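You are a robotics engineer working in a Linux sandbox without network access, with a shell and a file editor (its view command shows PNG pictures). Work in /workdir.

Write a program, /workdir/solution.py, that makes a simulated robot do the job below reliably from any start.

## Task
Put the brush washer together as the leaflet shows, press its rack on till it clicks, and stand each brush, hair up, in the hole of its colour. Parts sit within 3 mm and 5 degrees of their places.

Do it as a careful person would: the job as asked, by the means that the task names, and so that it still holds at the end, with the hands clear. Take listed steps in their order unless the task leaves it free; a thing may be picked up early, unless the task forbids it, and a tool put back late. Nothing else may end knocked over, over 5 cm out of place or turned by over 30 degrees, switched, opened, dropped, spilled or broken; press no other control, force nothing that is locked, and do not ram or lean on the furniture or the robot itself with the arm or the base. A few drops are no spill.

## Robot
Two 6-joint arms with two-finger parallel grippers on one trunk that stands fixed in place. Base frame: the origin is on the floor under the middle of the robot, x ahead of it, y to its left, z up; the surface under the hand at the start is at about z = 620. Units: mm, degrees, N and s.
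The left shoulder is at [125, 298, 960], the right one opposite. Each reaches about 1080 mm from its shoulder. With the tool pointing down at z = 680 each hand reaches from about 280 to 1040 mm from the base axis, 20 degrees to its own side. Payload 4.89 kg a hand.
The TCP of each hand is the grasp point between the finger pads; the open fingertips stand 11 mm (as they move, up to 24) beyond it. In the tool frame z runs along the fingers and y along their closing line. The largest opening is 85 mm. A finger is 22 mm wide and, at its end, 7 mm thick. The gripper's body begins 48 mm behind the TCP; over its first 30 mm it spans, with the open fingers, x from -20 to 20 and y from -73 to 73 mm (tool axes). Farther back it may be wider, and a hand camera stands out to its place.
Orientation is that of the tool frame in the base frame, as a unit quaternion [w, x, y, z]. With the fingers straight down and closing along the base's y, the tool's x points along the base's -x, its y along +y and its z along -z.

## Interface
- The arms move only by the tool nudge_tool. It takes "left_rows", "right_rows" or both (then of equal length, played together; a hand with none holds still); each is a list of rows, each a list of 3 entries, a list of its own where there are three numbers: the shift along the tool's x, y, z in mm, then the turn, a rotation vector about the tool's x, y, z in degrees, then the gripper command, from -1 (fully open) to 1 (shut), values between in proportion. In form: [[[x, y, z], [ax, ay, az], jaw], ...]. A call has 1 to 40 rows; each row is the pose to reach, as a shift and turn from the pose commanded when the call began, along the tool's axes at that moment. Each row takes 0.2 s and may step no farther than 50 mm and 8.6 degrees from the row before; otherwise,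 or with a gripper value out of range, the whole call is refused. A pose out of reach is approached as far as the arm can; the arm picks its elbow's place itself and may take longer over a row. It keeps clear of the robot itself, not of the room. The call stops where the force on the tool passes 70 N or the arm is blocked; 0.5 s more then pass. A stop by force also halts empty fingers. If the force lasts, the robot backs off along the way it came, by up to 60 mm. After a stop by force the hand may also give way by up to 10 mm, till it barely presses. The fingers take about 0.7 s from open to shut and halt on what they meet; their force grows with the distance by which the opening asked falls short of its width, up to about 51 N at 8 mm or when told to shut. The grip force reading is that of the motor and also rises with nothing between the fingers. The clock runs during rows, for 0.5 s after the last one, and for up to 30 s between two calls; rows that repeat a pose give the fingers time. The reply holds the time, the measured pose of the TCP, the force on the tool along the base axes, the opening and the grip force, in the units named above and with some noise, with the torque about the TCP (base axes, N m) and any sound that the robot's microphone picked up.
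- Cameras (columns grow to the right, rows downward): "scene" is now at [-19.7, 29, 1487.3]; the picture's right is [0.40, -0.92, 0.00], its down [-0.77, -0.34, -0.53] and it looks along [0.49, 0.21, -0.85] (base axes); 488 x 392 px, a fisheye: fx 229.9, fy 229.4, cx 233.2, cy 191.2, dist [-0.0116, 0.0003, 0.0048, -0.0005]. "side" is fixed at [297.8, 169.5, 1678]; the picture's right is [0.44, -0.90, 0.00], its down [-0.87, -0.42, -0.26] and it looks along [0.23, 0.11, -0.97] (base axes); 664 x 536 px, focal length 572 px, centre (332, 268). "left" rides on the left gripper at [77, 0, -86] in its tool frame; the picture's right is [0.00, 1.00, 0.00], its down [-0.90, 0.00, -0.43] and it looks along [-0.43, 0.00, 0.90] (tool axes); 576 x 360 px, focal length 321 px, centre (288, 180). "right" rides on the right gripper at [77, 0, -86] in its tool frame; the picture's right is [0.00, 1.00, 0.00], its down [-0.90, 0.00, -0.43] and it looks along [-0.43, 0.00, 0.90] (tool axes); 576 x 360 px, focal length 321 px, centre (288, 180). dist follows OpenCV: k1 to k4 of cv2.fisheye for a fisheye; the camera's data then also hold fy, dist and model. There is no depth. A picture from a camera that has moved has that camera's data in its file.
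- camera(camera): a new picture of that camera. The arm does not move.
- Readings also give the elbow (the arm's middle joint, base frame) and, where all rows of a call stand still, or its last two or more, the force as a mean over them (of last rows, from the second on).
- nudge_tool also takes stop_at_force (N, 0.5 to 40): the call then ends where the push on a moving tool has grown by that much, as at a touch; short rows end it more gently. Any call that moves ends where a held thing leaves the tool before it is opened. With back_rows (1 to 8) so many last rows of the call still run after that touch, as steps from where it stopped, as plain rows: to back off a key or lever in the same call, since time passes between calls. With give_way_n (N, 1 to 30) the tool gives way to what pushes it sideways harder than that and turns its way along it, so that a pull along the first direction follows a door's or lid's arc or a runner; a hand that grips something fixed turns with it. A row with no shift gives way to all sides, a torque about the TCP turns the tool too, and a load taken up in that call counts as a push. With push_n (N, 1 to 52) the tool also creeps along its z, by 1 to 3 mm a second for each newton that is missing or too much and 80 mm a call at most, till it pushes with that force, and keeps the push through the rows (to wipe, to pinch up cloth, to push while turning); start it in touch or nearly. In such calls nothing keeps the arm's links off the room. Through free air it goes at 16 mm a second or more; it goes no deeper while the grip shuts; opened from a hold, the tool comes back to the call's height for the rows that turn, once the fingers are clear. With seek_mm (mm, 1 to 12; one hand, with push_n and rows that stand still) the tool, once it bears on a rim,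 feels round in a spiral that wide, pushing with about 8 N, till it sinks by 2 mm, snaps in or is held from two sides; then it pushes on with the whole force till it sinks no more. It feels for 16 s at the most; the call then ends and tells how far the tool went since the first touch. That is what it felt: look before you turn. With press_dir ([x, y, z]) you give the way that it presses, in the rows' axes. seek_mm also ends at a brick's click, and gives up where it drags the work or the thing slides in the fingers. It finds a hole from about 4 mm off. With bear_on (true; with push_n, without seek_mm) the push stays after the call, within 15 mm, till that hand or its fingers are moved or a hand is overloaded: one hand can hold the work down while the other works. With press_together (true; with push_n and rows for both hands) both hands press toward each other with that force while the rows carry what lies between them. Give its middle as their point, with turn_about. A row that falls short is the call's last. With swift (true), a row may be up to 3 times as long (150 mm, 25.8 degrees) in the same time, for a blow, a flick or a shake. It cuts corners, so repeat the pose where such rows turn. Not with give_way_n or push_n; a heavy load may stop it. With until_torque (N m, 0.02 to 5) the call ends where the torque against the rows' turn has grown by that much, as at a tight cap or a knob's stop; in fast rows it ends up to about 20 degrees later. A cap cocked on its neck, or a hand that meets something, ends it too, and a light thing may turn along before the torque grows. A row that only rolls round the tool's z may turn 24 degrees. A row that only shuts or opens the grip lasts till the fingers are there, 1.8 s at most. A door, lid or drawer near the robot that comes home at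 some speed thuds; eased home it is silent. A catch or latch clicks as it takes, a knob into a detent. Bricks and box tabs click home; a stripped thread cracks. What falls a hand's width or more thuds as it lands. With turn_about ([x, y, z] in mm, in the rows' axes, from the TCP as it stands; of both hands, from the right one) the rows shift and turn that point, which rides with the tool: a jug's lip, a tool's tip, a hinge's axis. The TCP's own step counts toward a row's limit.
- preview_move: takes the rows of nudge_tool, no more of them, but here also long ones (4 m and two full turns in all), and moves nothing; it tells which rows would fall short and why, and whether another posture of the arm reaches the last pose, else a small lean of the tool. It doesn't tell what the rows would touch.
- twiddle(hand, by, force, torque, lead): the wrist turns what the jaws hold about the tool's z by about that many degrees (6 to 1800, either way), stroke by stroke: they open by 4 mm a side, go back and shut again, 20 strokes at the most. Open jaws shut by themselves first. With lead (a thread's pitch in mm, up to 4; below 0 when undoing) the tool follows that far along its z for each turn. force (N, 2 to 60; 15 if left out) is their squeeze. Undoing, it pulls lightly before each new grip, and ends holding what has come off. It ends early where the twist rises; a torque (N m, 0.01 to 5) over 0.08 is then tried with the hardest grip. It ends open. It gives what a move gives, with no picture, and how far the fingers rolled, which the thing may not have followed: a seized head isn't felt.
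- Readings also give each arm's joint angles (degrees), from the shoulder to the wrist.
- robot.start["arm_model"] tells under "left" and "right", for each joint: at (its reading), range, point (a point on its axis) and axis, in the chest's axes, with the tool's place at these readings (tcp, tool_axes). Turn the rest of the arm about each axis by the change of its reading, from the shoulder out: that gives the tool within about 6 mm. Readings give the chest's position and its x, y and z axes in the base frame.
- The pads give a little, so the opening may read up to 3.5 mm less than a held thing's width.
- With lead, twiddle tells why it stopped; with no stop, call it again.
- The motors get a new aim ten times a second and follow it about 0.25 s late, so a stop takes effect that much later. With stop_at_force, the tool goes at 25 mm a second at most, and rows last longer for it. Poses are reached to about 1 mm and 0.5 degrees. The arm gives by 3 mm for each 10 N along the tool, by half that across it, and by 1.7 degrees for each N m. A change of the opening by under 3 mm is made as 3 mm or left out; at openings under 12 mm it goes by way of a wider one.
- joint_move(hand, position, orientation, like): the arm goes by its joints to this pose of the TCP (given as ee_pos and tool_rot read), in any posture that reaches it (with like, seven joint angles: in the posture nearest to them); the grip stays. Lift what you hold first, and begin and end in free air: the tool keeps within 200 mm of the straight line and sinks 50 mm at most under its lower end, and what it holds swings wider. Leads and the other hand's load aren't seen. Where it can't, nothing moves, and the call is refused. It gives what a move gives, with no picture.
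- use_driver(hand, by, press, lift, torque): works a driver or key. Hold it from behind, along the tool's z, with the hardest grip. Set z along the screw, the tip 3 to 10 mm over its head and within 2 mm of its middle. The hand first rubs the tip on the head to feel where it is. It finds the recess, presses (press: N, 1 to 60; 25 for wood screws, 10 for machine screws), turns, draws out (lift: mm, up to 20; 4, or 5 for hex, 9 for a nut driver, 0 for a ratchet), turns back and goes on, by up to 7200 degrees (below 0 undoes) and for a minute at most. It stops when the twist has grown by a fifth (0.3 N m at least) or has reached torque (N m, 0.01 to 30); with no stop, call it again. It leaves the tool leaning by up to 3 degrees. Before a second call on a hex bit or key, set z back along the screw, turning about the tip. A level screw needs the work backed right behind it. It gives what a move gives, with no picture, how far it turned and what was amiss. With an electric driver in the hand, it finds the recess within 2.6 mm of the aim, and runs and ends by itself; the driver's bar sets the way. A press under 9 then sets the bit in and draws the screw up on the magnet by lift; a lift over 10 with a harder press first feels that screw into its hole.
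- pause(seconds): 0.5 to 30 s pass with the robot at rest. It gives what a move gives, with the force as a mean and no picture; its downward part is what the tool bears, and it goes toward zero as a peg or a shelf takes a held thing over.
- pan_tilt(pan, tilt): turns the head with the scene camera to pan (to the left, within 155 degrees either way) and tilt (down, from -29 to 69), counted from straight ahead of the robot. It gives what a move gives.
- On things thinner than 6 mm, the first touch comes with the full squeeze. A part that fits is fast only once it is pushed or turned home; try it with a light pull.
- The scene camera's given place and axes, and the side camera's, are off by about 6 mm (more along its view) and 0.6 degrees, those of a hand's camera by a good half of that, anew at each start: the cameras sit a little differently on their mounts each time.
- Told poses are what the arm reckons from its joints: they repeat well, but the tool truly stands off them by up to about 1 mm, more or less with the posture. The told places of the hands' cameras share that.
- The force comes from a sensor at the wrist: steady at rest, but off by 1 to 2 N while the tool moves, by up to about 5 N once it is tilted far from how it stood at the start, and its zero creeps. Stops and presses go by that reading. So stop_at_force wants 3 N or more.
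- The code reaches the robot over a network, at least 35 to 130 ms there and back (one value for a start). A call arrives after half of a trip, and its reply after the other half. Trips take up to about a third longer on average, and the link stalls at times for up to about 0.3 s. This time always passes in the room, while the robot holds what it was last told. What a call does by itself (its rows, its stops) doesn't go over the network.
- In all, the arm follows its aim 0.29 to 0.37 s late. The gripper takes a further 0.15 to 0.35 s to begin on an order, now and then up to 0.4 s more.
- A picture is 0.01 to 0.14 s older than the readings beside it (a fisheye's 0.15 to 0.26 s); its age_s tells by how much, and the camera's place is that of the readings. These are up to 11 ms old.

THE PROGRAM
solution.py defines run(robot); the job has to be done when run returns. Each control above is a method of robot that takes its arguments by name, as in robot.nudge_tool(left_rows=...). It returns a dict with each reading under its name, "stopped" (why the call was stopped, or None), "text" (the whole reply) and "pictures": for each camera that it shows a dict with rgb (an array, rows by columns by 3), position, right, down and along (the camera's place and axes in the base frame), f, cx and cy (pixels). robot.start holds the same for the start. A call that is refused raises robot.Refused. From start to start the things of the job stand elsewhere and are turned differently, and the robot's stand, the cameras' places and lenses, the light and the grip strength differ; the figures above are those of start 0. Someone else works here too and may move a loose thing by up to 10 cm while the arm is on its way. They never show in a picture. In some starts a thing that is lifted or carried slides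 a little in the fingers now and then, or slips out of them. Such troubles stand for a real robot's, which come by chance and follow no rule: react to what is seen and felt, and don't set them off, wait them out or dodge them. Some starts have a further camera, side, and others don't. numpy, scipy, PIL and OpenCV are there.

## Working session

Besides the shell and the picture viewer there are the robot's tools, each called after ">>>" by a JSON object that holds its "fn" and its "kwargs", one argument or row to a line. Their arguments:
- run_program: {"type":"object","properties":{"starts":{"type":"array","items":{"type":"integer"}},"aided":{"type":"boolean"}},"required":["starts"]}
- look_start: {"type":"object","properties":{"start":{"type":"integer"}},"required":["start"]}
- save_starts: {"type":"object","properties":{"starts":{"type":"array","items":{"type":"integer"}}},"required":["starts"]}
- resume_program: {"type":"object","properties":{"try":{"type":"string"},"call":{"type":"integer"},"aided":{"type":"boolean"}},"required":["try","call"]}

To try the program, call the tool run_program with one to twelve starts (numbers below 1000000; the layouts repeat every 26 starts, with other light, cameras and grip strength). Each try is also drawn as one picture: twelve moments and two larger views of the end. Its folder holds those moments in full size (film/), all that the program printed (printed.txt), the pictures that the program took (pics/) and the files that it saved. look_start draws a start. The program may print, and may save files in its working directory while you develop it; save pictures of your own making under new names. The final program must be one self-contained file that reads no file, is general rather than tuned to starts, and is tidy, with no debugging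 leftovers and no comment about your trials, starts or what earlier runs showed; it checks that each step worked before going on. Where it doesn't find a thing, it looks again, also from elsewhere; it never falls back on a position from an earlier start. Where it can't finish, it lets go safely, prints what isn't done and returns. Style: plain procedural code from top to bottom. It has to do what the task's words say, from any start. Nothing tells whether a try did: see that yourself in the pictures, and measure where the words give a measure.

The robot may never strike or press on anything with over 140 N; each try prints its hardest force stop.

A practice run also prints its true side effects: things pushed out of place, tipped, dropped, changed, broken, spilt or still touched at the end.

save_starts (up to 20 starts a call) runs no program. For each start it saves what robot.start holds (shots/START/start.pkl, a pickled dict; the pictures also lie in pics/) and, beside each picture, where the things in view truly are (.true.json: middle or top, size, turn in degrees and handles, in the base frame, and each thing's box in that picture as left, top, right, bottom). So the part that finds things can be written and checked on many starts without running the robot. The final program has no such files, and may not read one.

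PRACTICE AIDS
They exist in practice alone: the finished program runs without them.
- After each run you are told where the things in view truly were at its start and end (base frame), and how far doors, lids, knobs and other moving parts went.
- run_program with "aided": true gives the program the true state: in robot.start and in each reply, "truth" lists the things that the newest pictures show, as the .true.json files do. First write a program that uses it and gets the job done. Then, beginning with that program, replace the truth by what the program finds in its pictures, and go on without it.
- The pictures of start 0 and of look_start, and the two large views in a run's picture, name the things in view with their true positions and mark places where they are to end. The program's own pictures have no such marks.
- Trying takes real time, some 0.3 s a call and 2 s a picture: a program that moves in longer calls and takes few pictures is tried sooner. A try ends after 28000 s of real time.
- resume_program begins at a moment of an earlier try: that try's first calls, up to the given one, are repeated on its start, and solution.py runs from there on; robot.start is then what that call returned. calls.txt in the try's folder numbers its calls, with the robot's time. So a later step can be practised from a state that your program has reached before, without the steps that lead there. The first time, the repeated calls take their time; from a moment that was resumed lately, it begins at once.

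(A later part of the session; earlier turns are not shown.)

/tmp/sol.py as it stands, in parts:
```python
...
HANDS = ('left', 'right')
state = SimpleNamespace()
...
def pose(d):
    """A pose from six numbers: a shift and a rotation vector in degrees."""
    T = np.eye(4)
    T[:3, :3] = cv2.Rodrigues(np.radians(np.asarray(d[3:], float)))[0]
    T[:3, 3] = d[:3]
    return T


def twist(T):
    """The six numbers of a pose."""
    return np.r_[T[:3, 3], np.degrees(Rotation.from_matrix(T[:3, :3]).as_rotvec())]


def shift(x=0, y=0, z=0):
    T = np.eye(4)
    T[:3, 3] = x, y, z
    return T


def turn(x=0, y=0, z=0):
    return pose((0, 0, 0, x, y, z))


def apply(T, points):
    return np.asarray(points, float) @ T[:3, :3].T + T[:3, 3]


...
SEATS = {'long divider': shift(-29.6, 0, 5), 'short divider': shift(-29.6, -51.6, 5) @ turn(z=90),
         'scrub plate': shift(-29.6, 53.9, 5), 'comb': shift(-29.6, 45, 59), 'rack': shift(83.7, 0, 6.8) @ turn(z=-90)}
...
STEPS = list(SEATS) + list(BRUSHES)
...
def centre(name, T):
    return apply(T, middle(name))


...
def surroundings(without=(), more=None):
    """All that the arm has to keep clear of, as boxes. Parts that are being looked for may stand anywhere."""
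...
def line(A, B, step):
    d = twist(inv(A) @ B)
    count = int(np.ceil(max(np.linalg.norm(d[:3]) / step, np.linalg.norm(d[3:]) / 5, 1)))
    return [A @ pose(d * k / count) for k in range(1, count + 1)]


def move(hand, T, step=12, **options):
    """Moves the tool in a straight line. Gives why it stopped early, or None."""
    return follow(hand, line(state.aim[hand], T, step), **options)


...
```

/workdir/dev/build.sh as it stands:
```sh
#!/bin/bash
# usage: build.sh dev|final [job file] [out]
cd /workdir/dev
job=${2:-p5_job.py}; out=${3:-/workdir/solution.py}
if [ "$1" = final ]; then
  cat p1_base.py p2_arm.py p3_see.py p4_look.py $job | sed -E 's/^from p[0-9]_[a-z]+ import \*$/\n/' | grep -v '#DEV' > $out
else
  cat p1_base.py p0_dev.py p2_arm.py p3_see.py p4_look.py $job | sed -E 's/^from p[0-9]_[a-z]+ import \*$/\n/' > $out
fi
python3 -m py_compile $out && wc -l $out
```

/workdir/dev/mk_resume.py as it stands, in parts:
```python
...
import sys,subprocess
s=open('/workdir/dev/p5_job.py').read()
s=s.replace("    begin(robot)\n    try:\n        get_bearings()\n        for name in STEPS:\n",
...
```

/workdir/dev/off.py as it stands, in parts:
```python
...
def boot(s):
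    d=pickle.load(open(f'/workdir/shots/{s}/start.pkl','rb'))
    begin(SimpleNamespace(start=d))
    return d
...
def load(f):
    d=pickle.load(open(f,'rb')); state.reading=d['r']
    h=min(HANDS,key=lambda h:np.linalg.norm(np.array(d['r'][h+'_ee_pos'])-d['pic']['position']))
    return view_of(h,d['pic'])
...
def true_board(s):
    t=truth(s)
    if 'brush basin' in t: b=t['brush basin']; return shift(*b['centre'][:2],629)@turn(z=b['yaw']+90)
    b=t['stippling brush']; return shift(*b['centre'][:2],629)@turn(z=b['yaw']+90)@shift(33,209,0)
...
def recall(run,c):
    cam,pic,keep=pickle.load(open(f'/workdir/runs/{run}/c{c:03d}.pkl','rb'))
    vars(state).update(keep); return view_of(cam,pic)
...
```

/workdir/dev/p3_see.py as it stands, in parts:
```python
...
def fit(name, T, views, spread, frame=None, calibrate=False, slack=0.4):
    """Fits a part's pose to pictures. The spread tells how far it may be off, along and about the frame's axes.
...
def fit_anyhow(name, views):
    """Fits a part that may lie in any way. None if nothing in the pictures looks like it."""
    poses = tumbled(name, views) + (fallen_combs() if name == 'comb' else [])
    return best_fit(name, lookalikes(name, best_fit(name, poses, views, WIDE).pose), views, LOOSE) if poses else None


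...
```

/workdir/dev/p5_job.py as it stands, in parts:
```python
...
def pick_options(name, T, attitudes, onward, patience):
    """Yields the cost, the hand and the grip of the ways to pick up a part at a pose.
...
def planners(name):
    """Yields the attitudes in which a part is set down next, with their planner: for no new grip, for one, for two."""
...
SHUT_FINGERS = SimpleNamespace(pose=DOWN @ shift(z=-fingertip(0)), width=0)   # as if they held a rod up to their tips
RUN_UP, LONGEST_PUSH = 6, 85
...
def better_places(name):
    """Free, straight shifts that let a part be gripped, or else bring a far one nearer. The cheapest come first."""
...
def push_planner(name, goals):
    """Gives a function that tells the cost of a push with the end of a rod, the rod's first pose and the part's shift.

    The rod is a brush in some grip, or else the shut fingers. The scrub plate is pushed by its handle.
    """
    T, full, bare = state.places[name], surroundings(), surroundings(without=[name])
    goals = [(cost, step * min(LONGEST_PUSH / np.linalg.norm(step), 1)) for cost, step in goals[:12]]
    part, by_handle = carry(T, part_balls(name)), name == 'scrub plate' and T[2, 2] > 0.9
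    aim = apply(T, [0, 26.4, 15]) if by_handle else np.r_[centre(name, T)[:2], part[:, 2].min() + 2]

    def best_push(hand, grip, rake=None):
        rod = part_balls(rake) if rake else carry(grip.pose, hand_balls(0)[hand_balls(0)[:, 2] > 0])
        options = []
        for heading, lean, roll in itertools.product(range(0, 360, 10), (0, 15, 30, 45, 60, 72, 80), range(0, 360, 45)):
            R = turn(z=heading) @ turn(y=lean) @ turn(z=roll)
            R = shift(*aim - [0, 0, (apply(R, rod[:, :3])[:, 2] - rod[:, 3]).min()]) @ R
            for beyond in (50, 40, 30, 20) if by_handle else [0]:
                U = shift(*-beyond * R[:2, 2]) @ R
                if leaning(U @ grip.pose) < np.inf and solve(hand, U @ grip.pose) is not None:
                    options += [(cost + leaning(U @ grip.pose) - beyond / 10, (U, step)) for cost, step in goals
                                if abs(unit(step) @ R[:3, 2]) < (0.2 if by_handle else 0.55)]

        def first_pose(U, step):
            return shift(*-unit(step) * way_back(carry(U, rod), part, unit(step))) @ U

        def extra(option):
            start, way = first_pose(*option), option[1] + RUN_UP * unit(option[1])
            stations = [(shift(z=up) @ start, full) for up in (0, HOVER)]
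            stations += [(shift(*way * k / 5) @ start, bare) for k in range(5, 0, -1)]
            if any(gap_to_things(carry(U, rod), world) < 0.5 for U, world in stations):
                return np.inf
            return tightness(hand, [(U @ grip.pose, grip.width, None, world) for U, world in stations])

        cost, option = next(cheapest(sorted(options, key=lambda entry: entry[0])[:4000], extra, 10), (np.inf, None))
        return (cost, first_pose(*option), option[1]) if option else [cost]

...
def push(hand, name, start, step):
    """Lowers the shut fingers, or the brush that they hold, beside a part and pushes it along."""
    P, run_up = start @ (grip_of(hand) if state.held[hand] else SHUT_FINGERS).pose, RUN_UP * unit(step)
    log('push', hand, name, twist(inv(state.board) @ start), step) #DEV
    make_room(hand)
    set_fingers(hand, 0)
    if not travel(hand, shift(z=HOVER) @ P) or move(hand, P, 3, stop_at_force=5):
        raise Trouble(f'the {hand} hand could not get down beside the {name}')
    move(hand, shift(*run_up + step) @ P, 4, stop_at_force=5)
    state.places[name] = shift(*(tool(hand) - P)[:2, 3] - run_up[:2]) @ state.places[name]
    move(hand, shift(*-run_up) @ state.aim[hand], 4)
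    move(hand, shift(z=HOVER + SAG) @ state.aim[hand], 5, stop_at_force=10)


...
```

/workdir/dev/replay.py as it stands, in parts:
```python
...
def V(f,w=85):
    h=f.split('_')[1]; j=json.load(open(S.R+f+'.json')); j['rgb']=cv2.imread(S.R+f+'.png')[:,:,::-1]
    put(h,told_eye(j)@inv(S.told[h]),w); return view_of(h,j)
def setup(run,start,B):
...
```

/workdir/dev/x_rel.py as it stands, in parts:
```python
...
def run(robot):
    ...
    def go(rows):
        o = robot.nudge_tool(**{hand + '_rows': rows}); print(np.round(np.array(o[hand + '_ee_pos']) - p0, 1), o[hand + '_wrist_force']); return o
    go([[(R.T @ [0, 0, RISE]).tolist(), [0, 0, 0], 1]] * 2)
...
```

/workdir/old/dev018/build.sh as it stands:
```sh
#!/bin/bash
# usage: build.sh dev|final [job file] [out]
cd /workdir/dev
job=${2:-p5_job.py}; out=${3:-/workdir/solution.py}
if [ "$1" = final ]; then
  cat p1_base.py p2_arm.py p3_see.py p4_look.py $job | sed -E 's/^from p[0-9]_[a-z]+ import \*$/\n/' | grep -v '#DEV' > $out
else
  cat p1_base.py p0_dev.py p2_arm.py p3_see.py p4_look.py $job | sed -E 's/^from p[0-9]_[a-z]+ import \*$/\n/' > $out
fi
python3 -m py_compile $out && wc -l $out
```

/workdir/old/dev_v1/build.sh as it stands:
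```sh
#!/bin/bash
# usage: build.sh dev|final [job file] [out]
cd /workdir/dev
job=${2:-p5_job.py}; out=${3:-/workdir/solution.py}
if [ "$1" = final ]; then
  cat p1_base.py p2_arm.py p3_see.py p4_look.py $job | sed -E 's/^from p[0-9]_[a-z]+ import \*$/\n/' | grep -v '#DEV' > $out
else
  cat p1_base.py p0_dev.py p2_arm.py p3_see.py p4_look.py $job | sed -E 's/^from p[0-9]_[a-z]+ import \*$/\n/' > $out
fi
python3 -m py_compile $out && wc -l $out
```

```bash
cd /workdir; for r in 035_start357 042_start357 042_start383 045_start409; do echo "== $r"; grep -aE "push (left|right)|pick comb|seated\? comb" runs/$r/log.txt | cut -c1-200 | head -9; ls runs/$r/*.pkl 2>/dev/null | wc -l; done; nproc
```

```text
== 035_start357
 523.3 c181 seated? comb [108.41 -78.75 -61.53  -0.02   0.36 -88.59]
 540.2 c188 seated? comb [106.88 -80.66 -59.87  -0.36   0.12 -89.03]
 540.2 c188 bare push right 16.98 [8.0, 9.2, 9.5, 10.5, 10.9, 11.1, 11.8, 11.9, 14.7, 16.3, 17.0, 17.5]
 630.1 c206 push left comb [-136.6   221.72    2.53   -0.04   49.76   85.01] [ 60.01 -60.2    0.  ]
 716.6 c222 push left comb [-138.25  142.28   -1.24  -77.58  -65.2   138.96] [ 60.01 -60.2    0.  ]
 862.8 c247 push left comb [-132.17  136.09   -2.07  -77.58  -65.2   138.96] [ 60.01 -60.2    0.  ]
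 981.0 c265 push left comb [-125.46  116.72    0.26  -77.58  -65.2   138.96] [ 60.01 -60.2    0.  ]
1222.0 c300 seated? comb [ 85.88  15.2  -58.43   0.51   0.47  84.92]
1262.5 c310 seated? comb [ 85.98  15.48 -58.44   0.37   0.49  85.04]
350
== 042_start357
51
== 042_start383
 839.5 c327 seated? comb [110.52 -81.12 -60.06   0.97   0.48 -88.76]
 870.2 c336 seated? comb [106.42 -80.53 -59.     0.2   -0.51 -89.08]
 870.2 c336 bare push right 15.33 [6.7, 9.0, 11.1, 12.9, 13.8, 13.8, 14.1, 15.0, 15.0, 15.6, 16.3, 17.7]
 870.2 c336 push right comb [-136.64   27.65    7.75   24.68  -17.32   19.43] [-60.23  59.98   0.  ]
 932.1 c344 seated? comb [ 107.16 -165.51  -58.91    0.2    -0.51  -89.08]
 945.5 c351 seated? comb [ 108.63 -164.4   -59.91    0.21   -0.87  -88.66]
 945.5 c351 pick comb left 17.53 [  58.63    0.     29.24   -0.   -126.     -0.  ] 26
1019.2 c373 seated? comb [   8.06 -287.2    24.88  -23.82  -87.9   -23.26]
1034.3 c380 seated? comb [   8.39 -288.59   24.22  -23.75  -87.83  -23.77]
178
== 045_start409
 537.1 c186 seated? comb [-110.22   79.8   -60.96    0.28   -1.24  -88.44]
 551.2 c193 seated? comb [-108.5    80.58  -58.15    0.34   -0.11  -88.73]
 551.2 c193 bare push right 14.44 [6.9, 8.7, 10.1, 12.2, 13.1, 13.9, 14.1, 14.6, 14.8, 15.4, 16.2, 17.5]
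 551.2 c193 push right comb [-137.59   29.65    8.02   24.69  -17.31   19.48] [-60.17  60.04   0.  ]
 600.7 c199 seated? comb [-109.06  165.62  -57.98    0.34   -0.11  -88.73]
 614.2 c206 seated? comb [-109.63  168.04  -58.77   -0.3     0.9   -89.18]
 614.2 c206 pick comb left 10.97 [-51.97   0.    25.33 160.38   0.    81.72] 26
 699.0 c240 seated? comb [-0.12 -0.19 -0.44 -1.31 -0.01  0.01]
112
2
```

```bash
cd /workdir && ls runs/042_start383/*.pkl | awk -F/ '{print $3}' | sed -n '60,120p' | tr '\n' ' '; cat > dev/t_19.py <<'E'
from off import *
def load19(c=336,run='042_start383'):
    boot(383); recall(run,c)
    for k,v in (('misses',[]),('down_when_taken',{})):
        if not hasattr(state,k): setattr(state,k,v)
    state.random=np.random.default_rng(0)
if __name__=='__main__':
    load19(); B=state.board; T=state.places['comb']
    print('board',twist(B),'comb',twist(inv(B)@T), 'homes',state.homes, state.ranges['left'][1], state.backward)
    for n,P in state.places.items(): print(n,twist(inv(B)@P))
    t0=time.time(); stages=list(planners('comb'))[:2]; print('%.0fs'%(time.time()-t0))
    for dy in range(-300,281,20):
        t0=time.time(); U=shift(*B[:3,:3]@[0,dy,0])@T; o=[]
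        for st in stages:
            r=next(pick_options('comb',U,*st,2),None)
            o.append('%s %.1f'%(r[1][0][0],r[0]) if r else '-')
        print(dy,o,'%.1fs'%(time.time()-t0),flush=True)
E
cd dev && timeout 550 python3 t_19.py
```

```text
c268.pkl c272.pkl c278.pkl c281.pkl c291.pkl c295.pkl c299.pkl c305.pkl c309.pkl c311.pkl c312.pkl c316.pkl c317.pkl c326.pkl c327.pkl c332.pkl c336.pkl c348.pkl c351.pkl c358.pkl c367.pkl c377.pkl c380.pkl c384.pkl c394.pkl c397.pkl c402.pkl c408.pkl c415.pkl c419.pkl c429.pkl c434.pkl c438.pkl c444.pkl c447.pkl c457.pkl c460.pkl c465.pkl c471.pkl c477.pkl c479.pkl c480.pkl c484.pkl c485.pkl c489.pkl c490.pkl c498.pkl c499.pkl c506.pkl c510.pkl c515.pkl c521.pkl c527.pkl c530.pkl c533.pkl c538.pkl c544.pkl c548.pkl c558.pkl c561.pkl c565.pkl Traceback (most recent call last):
  File "/workdir/dev/t_19.py", line 8, in <module>
    load19(); B=state.board; T=state.places['comb']
    ~~~~~~^^
  File "/workdir/dev/t_19.py", line 3, in load19
    boot(383); recall(run,c)
    ~~~~^^^^^
  File "/workdir/dev/off.py", line 12, in boot
    d=pickle.load(open(f'/workdir/shots/{s}/start.pkl','rb'))
                  ~~~~^^^^^^^^^^^^^^^^^^^^^^^^^^^^^^^^^^^^^^
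FileNotFoundError: [Errno 2] No such file or directory: '/workdir/shots/383/start.pkl'
```

```bash
cd /workdir/dev && sed -i 's/boot(383); recall/boot(19); recall/' t_19.py && timeout 570 python3 t_19.py
```

```text
board [413.75 486.11 628.53   0.     0.    45.12] comb [-137.14  126.88   -0.37    0.92    0.36   90.51] homes {'left': array([-88.,  10., 110., 120.,  90., -88.]), 'right': array([-25., -15., 120., 105.,  90., -25.])} [165 107 158 266 155 170] {'left': np.False_, 'right': np.False_}
basin [-1.15  0.55  0.57 -0.06 -0.14 -0.2 ]
red brush [-130.96 -268.72   14.41    0.64   90.56   -0.64]
green brush [-130.91 -329.42   15.69    0.57   90.74   -0.56]
rack [ 159.06 -344.92   17.79   64.44   83.37   81.96]
comb [-137.14  126.88   -0.37    0.92    0.36   90.51]
long divider [-30.4    0.79   5.52   0.12  -0.42  -0.48]
yellow brush [ -62.34 -206.     22.54  -28.75   35.3  -107.87]
short divider [-29.76 -50.79   5.92   0.59  -0.5  -90.45]
scrub plate [-29.47  55.61   5.11   0.52  -0.07  -0.07]
14s
-300 ['l 4.7', 'l 17.3'] 2.2s
-280 ['l 4.7', 'l 17.3'] 0.7s
-260 ['l 4.7', 'l 17.3'] 0.7s
-240 ['l 5.6', 'l 17.3'] 0.8s
-220 ['l 5.7', 'l 17.3'] 1.0s
-200 ['l 7.0', 'l 17.2'] 1.3s
-180 ['l 7.2', 'l 18.6'] 2.2s
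-160 ['l 10.7', 'l 19.4'] 5.3s
-140 ['-', '-'] 4.2s
-120 ['-', '-'] 4.0s
-100 ['-', '-'] 3.8s
-80 ['-', '-'] 3.7s
-60 ['-', '-'] 3.5s
-40 ['-', '-'] 3.4s
-20 ['-', '-'] 3.3s
0 ['-', '-'] 3.2s
20 ['-', '-'] 3.1s
40 ['-', '-'] 2.9s
60 ['-', '-'] 2.8s
80 ['-', 'l 22.6'] 2.3s
100 ['l 13.1', 'l 19.4'] 1.7s
120 ['l 9.4', 'l 15.5'] 1.3s
140 ['l 8.8', 'l 15.1'] 1.2s
160 ['l 9.4', 'l 15.5'] 1.4s
180 ['l 8.8', 'l 15.1'] 1.3s
200 ['l 8.3', 'l 14.6'] 1.2s
220 ['l 8.3', 'l 14.6'] 1.3s
240 ['l 8.3', 'l 14.6'] 1.3s
260 ['l 12.5', 'l 14.6'] 1.3s
280 ['l 14.9', 'l 14.5'] 1.1s
```

```bash
cd /workdir/dev && cat > t_19b.py <<'E'
from t_19 import *
seed=int(sys.argv[1]); rng=np.random.default_rng(seed)
for k in range(int(sys.argv[2])):
    load19(); B=state.board; T0=state.places['comb']
    for n,y in (('yellow',-209),('red',-271),('green',-331)): state.places[n+' brush']=B@shift(-130,y,15)@turn(y=90)
    d=rng.normal(0,1,6)*[1.2,1.2,0.7,0.4,0.4,0.6]; state.places['comb']=T0@pose(d)
    t0=time.time(); g=better_places('comb'); R=inv(B)[:3,:3]
    print(d,'goals',[(round(float(c),1),*(R@st)[:2].round().astype(int).tolist()) for c,st in g[:14]],len(g),'%.0fs'%(time.time()-t0),flush=True)
    bp=push_planner('comb',g)
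    for h in HANDS:
        p=bp(h,SHUT_FINGERS)
        print('   ',h,'%.1f'%p[0],*([(inv(B)@p[1])[:3,3].round(),(inv(B)@p[1])[:3,2].round(2),(R@p[2]).round()] if p[1:] else []),'%.0fs'%(time.time()-t0),flush=True)
E
(timeout 560 python3 t_19b.py 1 4 > /tmp/a1.txt 2>&1 &  sleep 3; timeout 560 python3 t_19b.py 2 4 > /tmp/a2.txt 2>&1; wait); cat /tmp/a1.txt /tmp/a2.txt
```

```text
[ 0.41  0.99  0.23 -0.52  0.36  0.27] goals [(7.4, 0, -245), (8.6, 0, -180), (10.1, 0, 140), (13.2, 0, -220), (14.1, -31, -116), (14.4, 0, 260), (14.5, 0, 180), (15.9, -32, -32), (16.7, 0, 100), (17.5, 0, 220), (17.7, -30, -52), (17.8, -26, -97), (17.9, -29, -8), (19.0, -30, 0)] 23 155s
    left inf 158s
    right 12.6 [-138.   28.    8.] [-0.21 -0.45  0.87] [-0. 85.  0.] 160s
[-0.64  0.7   0.26  0.12  0.01  0.33] goals [(7.4, 0, -220), (7.7, 0, -240), (8.7, 0, -180), (10.3, 0, 140), (11.3, 0, 220), (11.5, 0, 180), (13.5, 0, 260), (14.1, -32, -121), (15.1, 0, 100), (16.7, -30, -52), (18.6, -30, -18), (18.8, -30, 0), (18.8, -29, -8), (19.7, -30, 18)] 22 153s
    left 22.9 [-120.  126.    5.] [0.5  0.04 0.87] [-30.   0.   0.] 156s
    right 13.6 [-138.   27.    7.] [-0.21 -0.45  0.87] [-0. 85.  0.] 160s
[-0.88 -0.2  -0.34  0.24  0.02 -0.18] goals [(8.1, 0, -220), (9.0, 0, -240), (9.1, 0, -180), (10.1, 0, 140), (10.5, 0, 220), (10.8, 0, 180), (11.9, 0, 260), (14.4, 0, 100), (14.9, -32, -121), (15.6, -33, -56), (17.9, -30, -52), (18.0, -26, -97), (18.5, -30, -18), (19.5, -30, 0)] 24 145s
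    left inf 147s
    right 15.6 [-137.   27.    7.] [-0.21 -0.45  0.87] [-0. 85.  0.] 151s
[ 0.23 -0.63 -0.29 -0.98  0.72  0.69] goals [(8.0, 0, -245), (8.2, 0, -220), (9.0, 0, -180), (10.0, 0, 140), (10.6, 0, 220), (10.7, 0, 180), (11.4, 0, 100), (11.6, 0, 260), (14.1, -32, -121), (15.6, -33, -56), (16.3, -30, -52), (17.5, -32, -32), (18.0, -30, -18), (18.6, -16, 58)] 24 162s
    left inf 164s
    right 14.4 [-137.   29.    7.] [-0.21 -0.45  0.87] [-0. 85.  0.] 168s
[-0.39  0.93  0.2  -0.22  0.39 -0.19] goals [(7.4, 0, -240), (8.5, 0, -180), (11.3, 0, 100), (14.3, -31, -116), (14.5, 0, 260), (15.2, 0, -220), (15.9, 0, 140), (16.0, -32, -32), (17.4, 0, 180), (17.8, -29, -8), (18.8, -29, 8), (18.9, -30, -52), (19.1, -30, 0), (19.2, -26, -97)] 23 152s
    left 22.5 [-120.  122.   10.] [0.64 0.3  0.71] [-29.   8.   0.] 154s
    right 13.9 [-138.   28.    8.] [-0.21 -0.45  0.87] [-0. 85.  0.] 156s
[-0.39 -0.95  0.32 -0.04  0.22 -0.36] goals [(7.5, 0, -240), (7.9, 0, -220), (9.1, 0, -180), (11.4, 0, 100), (12.1, 0, 180), (14.1, -34, -126), (15.3, 0, 260), (17.0, -34, -9), (17.1, -33, -56), (17.3, -30, -52), (17.3, 0, 140), (17.6, -26, -97), (18.1, 0, 220), (18.4, -30, -18)] 24 136s
    left inf 138s
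    right 14.1 [-136.   28.    8.] [-0.21 -0.45  0.87] [-0. 85.  0.] 141s
```

>>> {"fn": "save_starts", "kwargs": {
  "starts": [461]
}}

```text
shots/461: start.pkl, pics/000_scene.true.json, pics/000_right.true.json, pics/000_left.true.json, pics/000_side.true.json
```

```bash
cd /workdir && ls runs/050_start461/pics | grep png | sort -n | tr '\n' ' '; echo; awk '{print $1,$2,$4}' runs/050_start461/calls.txt | sed -n '165,330p' | sed 's/nudge_tool/n/; s/camera/CAM/; s/pause/p/' | tr '\n' ';'; cat dev/t_441.py | head -30
```

```text
000_left.png 000_right.png 000_scene.png 000_side.png 004_right.png 010_left.png 014_left.png 018_left.png 026_right.png 031_right.png 035_right.png 040_left.png 044_left.png 048_left.png 052_left.png 056_left.png 061_left.png 065_left.png 069_left.png 073_left.png 079_left.png 091_right.png 094_left.png 095_right.png 099_left.png 100_right.png 110_left.png 111_right.png 120_left.png 126_left.png 132_left.png 144_right.png 146_left.png 147_right.png 151_left.png 152_right.png 162_left.png 163_right.png 169_left.png 175_left.png 180_left.png 192_right.png 194_left.png 195_right.png 199_left.png 200_right.png 210_left.png 211_right.png 215_right.png 220_right.png 236_left.png 240_left.png 255_right.png 258_right.png 269_right.png 273_right.png 276_right.png 281_right.png 288_left.png 291_left.png 303_left.png 307_left.png 318_left.png 321_left.png 326_left.png 329_left.png 333_left.png 336_left.png 341_left.png 344_left.png 348_left.png 351_left.png 356_left.png 359_left.png 363_left.png 366_left.png 371_left.png 374_left.png 378_left.png 381_left.png 
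165 495.7 CAM;166 495.8 CAM;167 497.5 n;168 501.4 n;169 504.5 n;170 508.5 n;171 509.4 n;172 511.1 n;173 513.2 n;174 514.3 p;175 514.3 CAM;176 514.5 CAM;177 519.1 n;178 521.8 n;179 522.9 p;180 522.9 CAM;181 528.6 n;182 533.0 n;183 534.0 p;184 534.1 CAM;185 572.8 n;186 574.6 n;187 576.3 n;188 584.9 n;189 593.2 n;190 594.9 n;191 598.4 n;192 603.7 n;193 604.8 n;194 607.9 n;195 613.3 n;196 615.4 n;197 616.5 p;198 616.5 CAM;199 625.3 n;200 630.2 n;201 631.2 p;202 631.3 CAM;203 666.2 n;204 668.5 n;205 677.2 n;206 681.0 n;207 684.5 n;208 689.8 n;209 690.9 n;210 694.2 n;211 703.0 n;212 704.1 n;213 706.6 n;214 707.7 p;215 707.7 CAM;216 710.5 n;217 711.5 p;218 711.6 CAM;219 743.9 n;220 746.7 n;221 750.2 n;222 755.5 n;223 756.6 n;224 758.3 n;225 763.5 n;226 765.8 n;227 766.9 p;228 767.0 CAM;229 786.0 n;230 787.1 p;231 787.1 CAM;232 821.0 n;233 822.1 p;234 822.1 CAM;235 830.9 n;236 837.0 n;237 838.0 p;238 838.1 CAM;239 876.7 n;240 885.2 n;241 893.5 n;242 895.2 n;243 896.3 p;244 896.3 CAM;245 903.2 n;246 904.3 p;247 904.4 CAM;248 936.6 n;249 945.4 n;250 947.3 n;251 950.8 n;252 954.2 n;253 955.3 n;254 958.6 n;255 967.2 n;256 969.3 n;257 970.4 p;258 970.4 CAM;259 989.1 n;260 990.2 p;261 990.2 CAM;262 1022.3 n;263 1028.2 n;264 1031.7 n;265 1037.0 n;266 1038.1 n;267 1041.2 n;268 1046.6 n;269 1048.9 n;270 1050.0 p;271 1050.0 CAM;272 1069.8 n;273 1070.8 p;274 1070.9 CAM;275 1101.6 n;276 1104.2 n;277 1105.2 p;278 1105.3 CAM;279 1112.2 n;280 1113.3 p;281 1113.4 CAM;282 1144.7 n;283 1149.5 n;284 1150.5 p;285 1150.6 CAM;286 1155.5 n;287 1156.6 p;288 1156.6 CAM;289 1188.8 n;290 1193.5 n;291 1194.6 p;292 1194.7 CAM;293 1199.6 n;294 1200.7 p;295 1200.7 CAM;296 1230.8 n;297 1235.5 n;298 1236.6 p;299 1236.7 CAM;300 1241.6 n;301 1242.7 p;302 1242.7 CAM;303 1272.7 n;304 1277.5 n;305 1278.5 p;306 1278.6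 CAM;307 1283.5 n;308 1284.6 p;309 1284.6 CAM;310 1315.0 n;311 1319.8 n;312 1320.8 p;313 1320.9 CAM;314 1325.8 n;315 1326.9 p;316 1326.9 CAM;317 1356.7 n;318 1361.5 n;319 1362.6 p;320 1362.7 CAM;321 1367.6 n;322 1368.6 p;323 1368.7 CAM;324 1397.4 n;325 1402.2 n;326 1403.3 p;327 1403.3 CAM;328 1408.3 n;329 1409.3 p;330 1409.4 CAM;from off import *
R='/workdir/runs/046_start441/pics/'
d=boot(441); told=dict(state.mounts); state.reading=dict(d)
def put(h,T,w):
    q=Rotation.from_matrix(T[:3,:3]).as_quat(); state.reading[h+'_tool_rot']=[q[3],*q[:3]]; state.reading[h+'_ee_pos']=T[:3,3].tolist()
    a=solve(h,T)
    if a is not None: state.reading[h+'_joint angles']=np.insert(a,2,0).tolist()
    state.reading[h+'_width']=w
def pic(f):
    j=json.load(open(R+f+'.json')); j['rgb']=cv2.imread(R+f+'.png')[:,:,::-1]; return j
def V(f,w=85):
    h=f.split('_')[1]; j=pic(f); put(h,told_eye(j)@inv(told[h]),w); return view_of(h,j)
state.board=state.places['basin']=shift(588+0,0,629)@turn(z=0)
state.searching=False
vs=[V(f) for f in ('010_right','014_right','020_right')]
r=fit('basin',state.places['basin'],vs,(5,5,2,.2,.2,1.5),calibrate=True); r=fit('basin',r.pose,vs,(2.5,2.5,1,.1,.1,.7),calibrate=True); print(r.share,twist(r.pose)); state.places['basin']=r.pose; state.board=level(r.pose)
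put('right',chain('right',PARKING[0])[1],85)
vs=[V(f) for f in ('027_left','030_left','034_left')]
r=fit('basin',state.places['basin'],vs,(.5,.5,.2,.02,.02,.15),calibrate=True); r=fit('basin',r.pose,vs,(.25,.25,.1,.01,.01,.07),calibrate=True); print(r.share,twist(r.pose))
for h in HANDS: print(h,twist(inv(told[h])@state.mounts[h]))
for n in STEPS[:3]: state.places[n]=state.places['basin']@SEATS[n]; state.done.append(n)
vs=[V(f) for f in ('223_right','227_right')]
res=fit_anyhow('comb',vs); print('stand',res.share,twist(res.pose),centre('comb',res.pose))
v=V('231_right',26); r2=fit('comb',res.pose,[v],(1.5,1.5,1,.5,.5,.7)); print(r2.share,r2.weight,centre('comb',r2.pose))
P=v.holder@shift(z=STANDOFF); G=inv(res.pose)@P; print('grip',twist(G))
g=min(grips('comb'),key=lambda g:np.abs(g.pose-G).max(0)@[30,30,30,1]); print('nearest',twist(g.pose),g.cost,g.opening)
if __name__=='__main__':
  state.taken['right']=g.pose; state.held['right']='comb',inv(g.pose); state.spans['right']=7; state.down_when_taken['right']=-P[2,:3]
  for a,b in (('244_right','245_left'),('249_right','250_left')):
    V(b); va=V(a,7); vb=V(b); put('right',va.holder,7)
```

View /workdir/runs/050_start461/film.png

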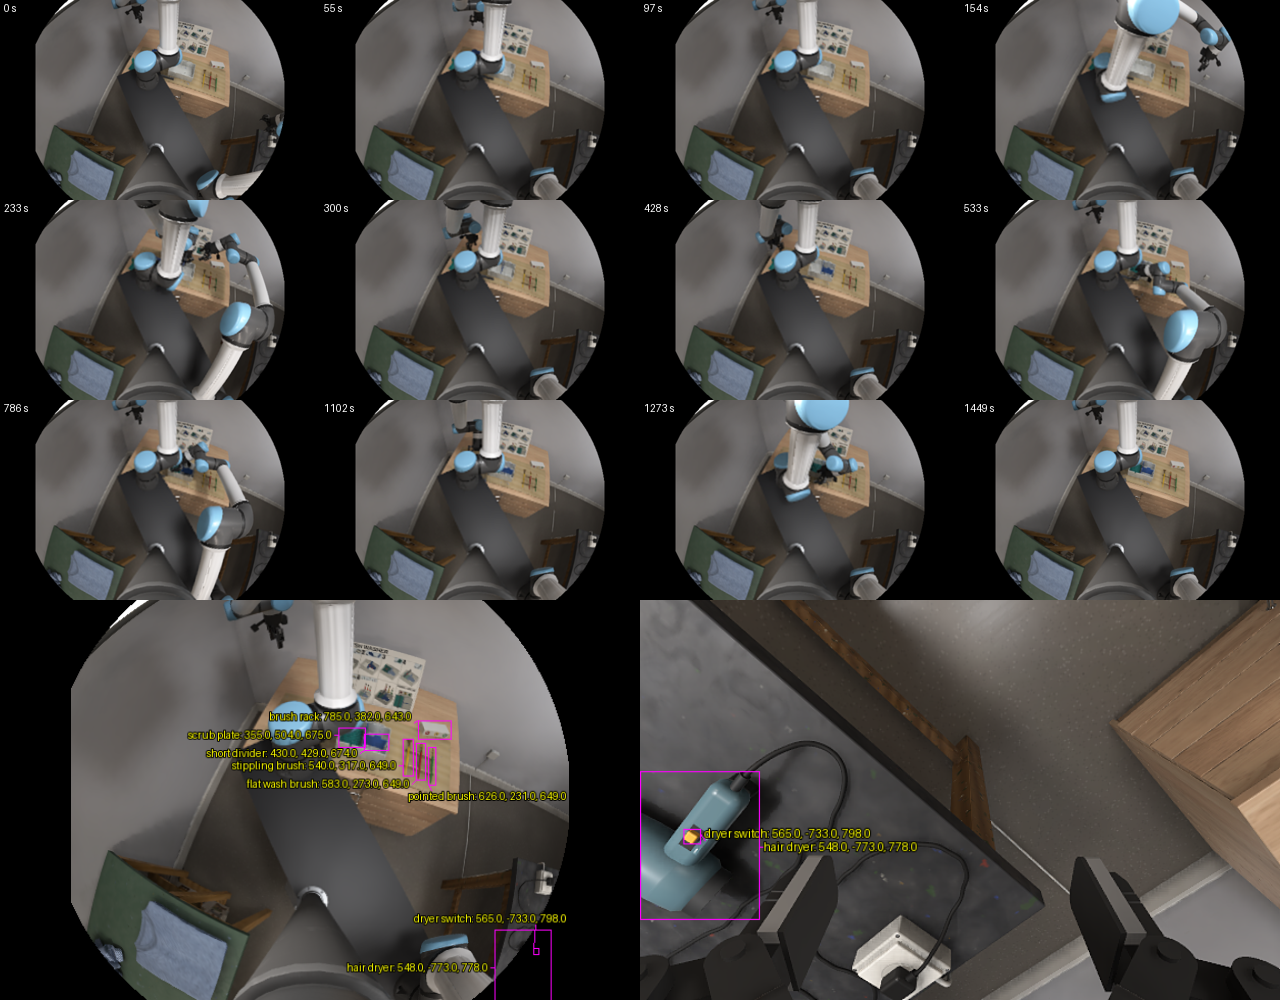

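```bash
cd /workdir/dev && cat > t_461.py <<'E'
from replay import *
setup('050',461,true_board(461))
B=state.board
vs=[V(f) for f in ('010_left','014_left','018_left')]
r=fit('basin',state.places['basin'],vs,(.5,.5,.2,.02,.02,.15),calibrate=True); r=fit('basin',r.pose,vs,(.25,.25,.1,.01,.01,.07),calibrate=True); print(r.share)
for n in STEPS[:3]: state.places[n]=state.places['basin']@SEATS[n]; state.done.append(n)
if __name__=='__main__':
  for fs in (('215_right','220_right'),('236_left','240_left'),('255_right','258_right'),('269_right','273_right'),('276_right','281_right'),('288_left','291_left'),('303_left','307_left'),('318_left','321_left'),('326_left','329_left')):
    vs=[V(f) for f in fs]; res=fit_anyhow('comb',vs)
    print(fs,res and ('%.2f'%res.share,twist(inv(B)@res.pose),apply(inv(B),centre('comb',res.pose))),flush=True)
E
timeout 570 python3 t_461.py; awk '{print $1,$2,$4}' ../runs/050_start461/calls.txt | sed -n '140,166p' | tr '\n' ';'
```

```text
calib 0.9255112615951053 [412.35 487.75 624.98  -0.03   0.17  44.92]
0.9462835462808481
('215_right', '220_right') ('0.92', array([-138.8 ,  127.05,    0.59,   -0.02,    0.06,   91.26]), array([-138.79,  127.06,   15.59]))
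('236_left', '240_left') ('0.96', array([-144.19,   50.68,    0.66,   -0.2 ,    0.38,  -84.17]), array([-144.09,   50.66,   15.66]))
('255_right', '258_right') ('0.46', array([-159.6 ,   52.29,   61.98,   28.42,  -37.48,  -76.54]), array([-169.89,   52.86,   72.88]))
('269_right', '273_right') ('0.93', array([-148.66,  204.31,   -0.6 ,    0.55,    0.02,  -79.37]), array([-148.74,  204.21,   14.4 ]))
('276_right', '281_right') ('0.59', array([ 186.03, -338.41,    9.64,  -75.18, -107.53,   59.03]), array([ 173.61, -342.11,    2.09]))
('288_left', '291_left') ('0.93', array([-146.24,  199.83,    1.74,   -0.01,    0.5 ,  100.81]), array([-146.17,  199.92,   16.74]))
('303_left', '307_left') ('0.93', array([-149.05,  196.56,    1.47,    0.03,    0.36,  103.56]), array([-149.  ,  196.62,   16.47]))
('318_left', '321_left') ('0.00', array([ 12.06,  44.97,  43.65,   0.04, -25.84,  -0.01]), array([ 5.53, 44.96, 57.15]))
('326_left', '329_left') ('0.00', array([ 12.06,  44.97,  43.65,   0.04, -25.84,  -0.01]), array([ 5.53, 44.96, 57.15]))
140 425.9 nudge_tool;141 428.3 nudge_tool;142 429.4 pause;143 429.4 camera;144 433.8 nudge_tool;145 442.4 nudge_tool;146 447.6 nudge_tool;147 448.7 pause;148 448.8 camera;149 449.8 nudge_tool;150 452.4 nudge_tool;151 454.3 nudge_tool;152 456.2 nudge_tool;153 459.1 nudge_tool;154 478.4 nudge_tool;155 485.5 nudge_tool;156 488.9 nudge_tool;157 489.9 pause;158 490.0 camera;159 491.1 pause;160 491.2 camera;161 491.3 camera;162 492.4 nudge_tool;163 494.5 nudge_tool;164 495.6 pause;165 495.7 camera;166 495.8 camera;
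```

```bash
cd /workdir/dev && cat > t_19c.py <<'E'
from t_19 import *
CASES={0:(-138.8,127.05,91.26),1:(-144.2,50.7,95.8),2:(-146,127,98),3:(-148.7,204.3,100.6),4:(-146.2,199.8,100.8),5:(-149,196.6,103.6)}
def case(k,shiftxy=(0,0)):
    load19(); B0=state.board; B=shift(412.35,487.75,629)@turn(z=44.92)
    for n in list(state.places): state.places[n]=B@inv(B0)@state.places[n]
    state.board=state.places['basin']=B
    for n in STEPS[:3]: state.places[n]=B@SEATS[n]
    for n,y in (('yellow',-209),('red',-271),('green',-331)): state.places[n+' brush']=B@shift(-130,y,15)@turn(y=90)
    x,y,a=CASES[k] if k in CASES else k; state.places['comb']=B@shift(x,y,0)@turn(z=a); return B
if __name__=='__main__':
  for k in map(int,sys.argv[1:]):
    B=case(k)
    t0=time.time(); g=better_places('comb'); R=inv(B)[:3,:3]
    print(k,CASES[k],'goals',[(round(float(c),1),*(R@st)[:2].round().astype(int).tolist()) for c,st in g[:14]],len(g),'%.0fs'%(time.time()-t0),flush=True)
    bp=push_planner('comb',g)
    for h in HANDS:
        p=bp(h,SHUT_FINGERS)
        print('   ',h,'%.1f'%p[0],*([(inv(B)@p[1])[:3,3].round(),(inv(B)@p[1])[:3,2].round(2),(R@p[2]).round()] if p[1:] else []),'%.0fs'%(time.time()-t0),flush=True)
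E
(timeout 570 python3 t_19c.py 0 1 2 > /tmp/a1.txt 2>&1 &  sleep 3; timeout 570 python3 t_19c.py 3 4 5 > /tmp/a2.txt 2>&1; wait); cat /tmp/a1.txt /tmp/a2.txt
```

```text
0 (-138.8, 127.05, 91.26) goals [(7.2, 0, -245), (8.6, 0, -180), (11.7, 0, -220), (12.1, 0, 100), (12.5, 0, 180), (13.1, 0, 140), (13.7, 0, 260), (14.0, -31, -116), (15.2, -30, -52), (15.4, 0, 220), (15.8, -26, -97), (16.6, -30, -18), (17.2, -29, -8), (17.5, -28, -28)] 23 151s
    left 11.6 [-139.  223.   10.] [0.5  0.5  0.71] [ -0. -85.   0.] 151s
    right 14.4 [-139.   28.    8.] [-0.21 -0.45  0.87] [-0. 85.  0.] 155s
1 (-144.2, 50.7, 95.8) goals [(6.4, 0, -170), (7.0, 0, -140), (8.6, 0, -100), (13.2, -25, -43), (13.9, -25, -25), (14.4, -24, -6), (15.1, -25, 0), (15.3, 0, 180), (15.5, 0, 220), (15.8, 0, 260), (16.1, -25, 25), (16.4, -24, 6), (16.8, -19, 5), (17.0, -19, -5)] 25 179s
    left 17.9 [-144.  -47.    8.] [-0.04 -0.5   0.87] [ 0. 85.  0.] 181s
    right 17.6 [-116.   79.    8.] [-0.35 -0.35  0.87] [-25. -25.   0.] 185s
2 (-146, 127, 98) goals [(7.2, 0, -245), (7.6, 0, -220), (9.4, 0, -180), (14.7, 0, 140), (14.8, -23, -87), (15.0, 0, 180), (15.4, 0, 220), (15.7, 0, 260), (18.2, -21, -21), (18.7, -23, -39), (21.0, -16, -58), (24.9, -22, -13)] 12 174s
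    left 17.7 [-146.   32.    8.] [ 0.21 -0.45  0.87] [-0. 85.  0.] 176s
    right 17.0 [-146.   29.    8.] [-0.21 -0.45  0.87] [-0. 85.  0.] 180s
3 (-148.7, 204.3, 100.6) goals [(8.7, 0, 220), (10.2, 0, -260), (14.4, 0, 100), (14.6, 0, 140), (14.9, 0, 255), (14.9, 0, 180), (28.8, -19, 5), (31.2, -21, 77)] 8 151s
    left 13.6 [-149.  298.   10.] [0.68 0.18 0.71] [ -0. -85.   0.] 152s
    right inf 154s
4 (-146.2, 199.8, 100.8) goals [(9.5, 0, -260), (28.5, -23, 87)] 2 141s
    left 12.6 [-146.  296.    7.] [0.5  0.04 0.87] [ -0. -85.   0.] 142s
    right inf 142s
5 (-149, 196.6, 103.6) goals [(9.3, 0, -260), (11.3, 13, -22), (15.3, 0, 35), (22.5, -19, -5), (24.6, -9, -34), (25.7, -21, 77)] 6 131s
    left 12.6 [-149.  280.   10.] [0.68 0.18 0.71] [ -0. -85.   0.] 132s
    right 17.6 [-149.   99.    5.] [ 0.13 -0.48  0.87] [-0. 35.  0.] 133s
```

```bash
cd /workdir/dev && python3 - <<'E'
s=open('p5_job.py').read()
s=s.replace("""    T, full, bare = state.places[name], surroundings(), surroundings(without=[name])
    goals = [(cost, step * min(LONGEST_PUSH / np.linalg.norm(step), 1)) for cost, step in goals[:12]]
""","""    T, full, bare = state.places[name], surroundings(), surroundings(without=[name])
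""")
s=s.replace("""(U, step)) for cost, step in goals
""","""(U, step)) for cost, step in goals[:12]
""")
s=s.replace("""            stations += [(shift(*way * k / 5) @ start, bare) for k in range(5, 0, -1)]
""","""            stations += [(U, bare) for U in line(start, shift(*way) @ start, 18)[::-1]]
""")
s=s.replace("""    move(hand, shift(*run_up + step) @ P, 4, stop_at_force=5)
""","""    move(hand, shift(*run_up + step * min(LONGEST_PUSH / np.linalg.norm(step), 1)) @ P, 4, stop_at_force=5)
""")
open('p5_job.py','w').write(s)
E
diff p5_job.py ../old/dev_v3/p5_job.py
cat > t_19d.py <<'E'
from t_19c import *
for k in map(int,sys.argv[1:]):
    B=case(k); f=f'/tmp/goals{k}.pkl'
    if not os.path.exists(f): pickle.dump(better_places('comb'),open(f,'wb'))
    g=pickle.load(open(f,'rb')); R=inv(B)[:3,:3]
    print(k,CASES[k])
    for c,st in g[:9]:
        bp=push_planner('comb',[(c,st)]); o=[]
        for h in HANDS:
            p=bp(h,SHUT_FINGERS); o+=[h[0],'%.1f'%p[0],*([(inv(B)@p[1])[:3,2].round(2)] if p[1:] else [])]
        print('  %.1f'%c,(R@st)[:2].round(),*o,flush=True)
E
(timeout 570 python3 t_19d.py 0 1 > /tmp/a1.txt 2>&1 &  sleep 3; timeout 570 python3 t_19d.py 3 5 > /tmp/a2.txt 2>&1; wait); cat /tmp/a1.txt /tmp/a2.txt
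```

```text
412a413
>     goals = [(cost, step * min(LONGEST_PUSH / np.linalg.norm(step), 1)) for cost, step in goals[:12]]
425c426
<                     options += [(cost + leaning(U @ grip.pose) - beyond / 10, (U, step)) for cost, step in goals[:12]
---
>                     options += [(cost + leaning(U @ grip.pose) - beyond / 10, (U, step)) for cost, step in goals
434c435
<             stations += [(U, bare) for U in line(start, shift(*way) @ start, 18)[::-1]]
---
>             stations += [(shift(*way * k / 5) @ start, bare) for k in range(5, 0, -1)]
453c454
<     move(hand, shift(*run_up + step * min(LONGEST_PUSH / np.linalg.norm(step), 1)) @ P, 4, stop_at_force=5)
---
>     move(hand, shift(*run_up + step) @ P, 4, stop_at_force=5)
0 (-138.8, 127.05, 91.26)
  7.2 [  -0. -245.] l inf r inf
  8.6 [  -0. -180.] l inf r inf
  11.7 [  -0. -220.] l inf r inf
  12.1 [ -0. 100.] l inf r 14.4 [-0.13 -0.48  0.87]
  12.5 [ -0. 180.] l inf r inf
  13.1 [ -0. 140.] l inf r inf
  13.7 [  0. 260.] l inf r inf
  14.0 [ -31. -116.] l inf r inf
  15.2 [-30. -52.] l inf r inf
1 (-144.2, 50.7, 95.8)
  6.4 [  -0. -170.] l inf r inf
  7.0 [  -0. -140.] l inf r inf
  8.6 [  -0. -100.] l inf r inf
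  13.2 [-25. -43.] l inf r inf
  13.9 [-25. -25.] l inf r 17.6 [-0.35 -0.35  0.87]
  14.4 [-24.  -6.] l inf r inf
  15.1 [-25.   0.] l inf r inf
  15.3 [ -0. 180.] l inf r inf
  15.5 [  0. 220.] l inf r inf
3 (-148.7, 204.3, 100.6)
  8.7 [  0. 220.] l inf r inf
  10.2 [  -0. -260.] l inf r inf
  14.4 [ -0. 100.] l inf r inf
  14.6 [ -0. 140.] l inf r inf
  14.9 [ -0. 255.] l inf r inf
  14.9 [ -0. 180.] l inf r inf
  28.8 [-19.   5.] l 35.2 [0.61 0.61 0.5 ] r inf
  31.2 [-21.  77.] l inf r inf
5 (-149, 196.6, 103.6)
  9.3 [  -0. -260.] l inf r inf
  11.3 [ 13. -22.] l 14.3 [0.58 0.41 0.71] r inf
  15.3 [-0. 35.] l inf r 17.6 [ 0.13 -0.48  0.87]
  22.5 [-19.  -5.] l inf r inf
  24.6 [ -9. -34.] l 27.8 [0.5  0.04 0.87] r inf
  25.7 [-21.  77.] l inf r inf
```

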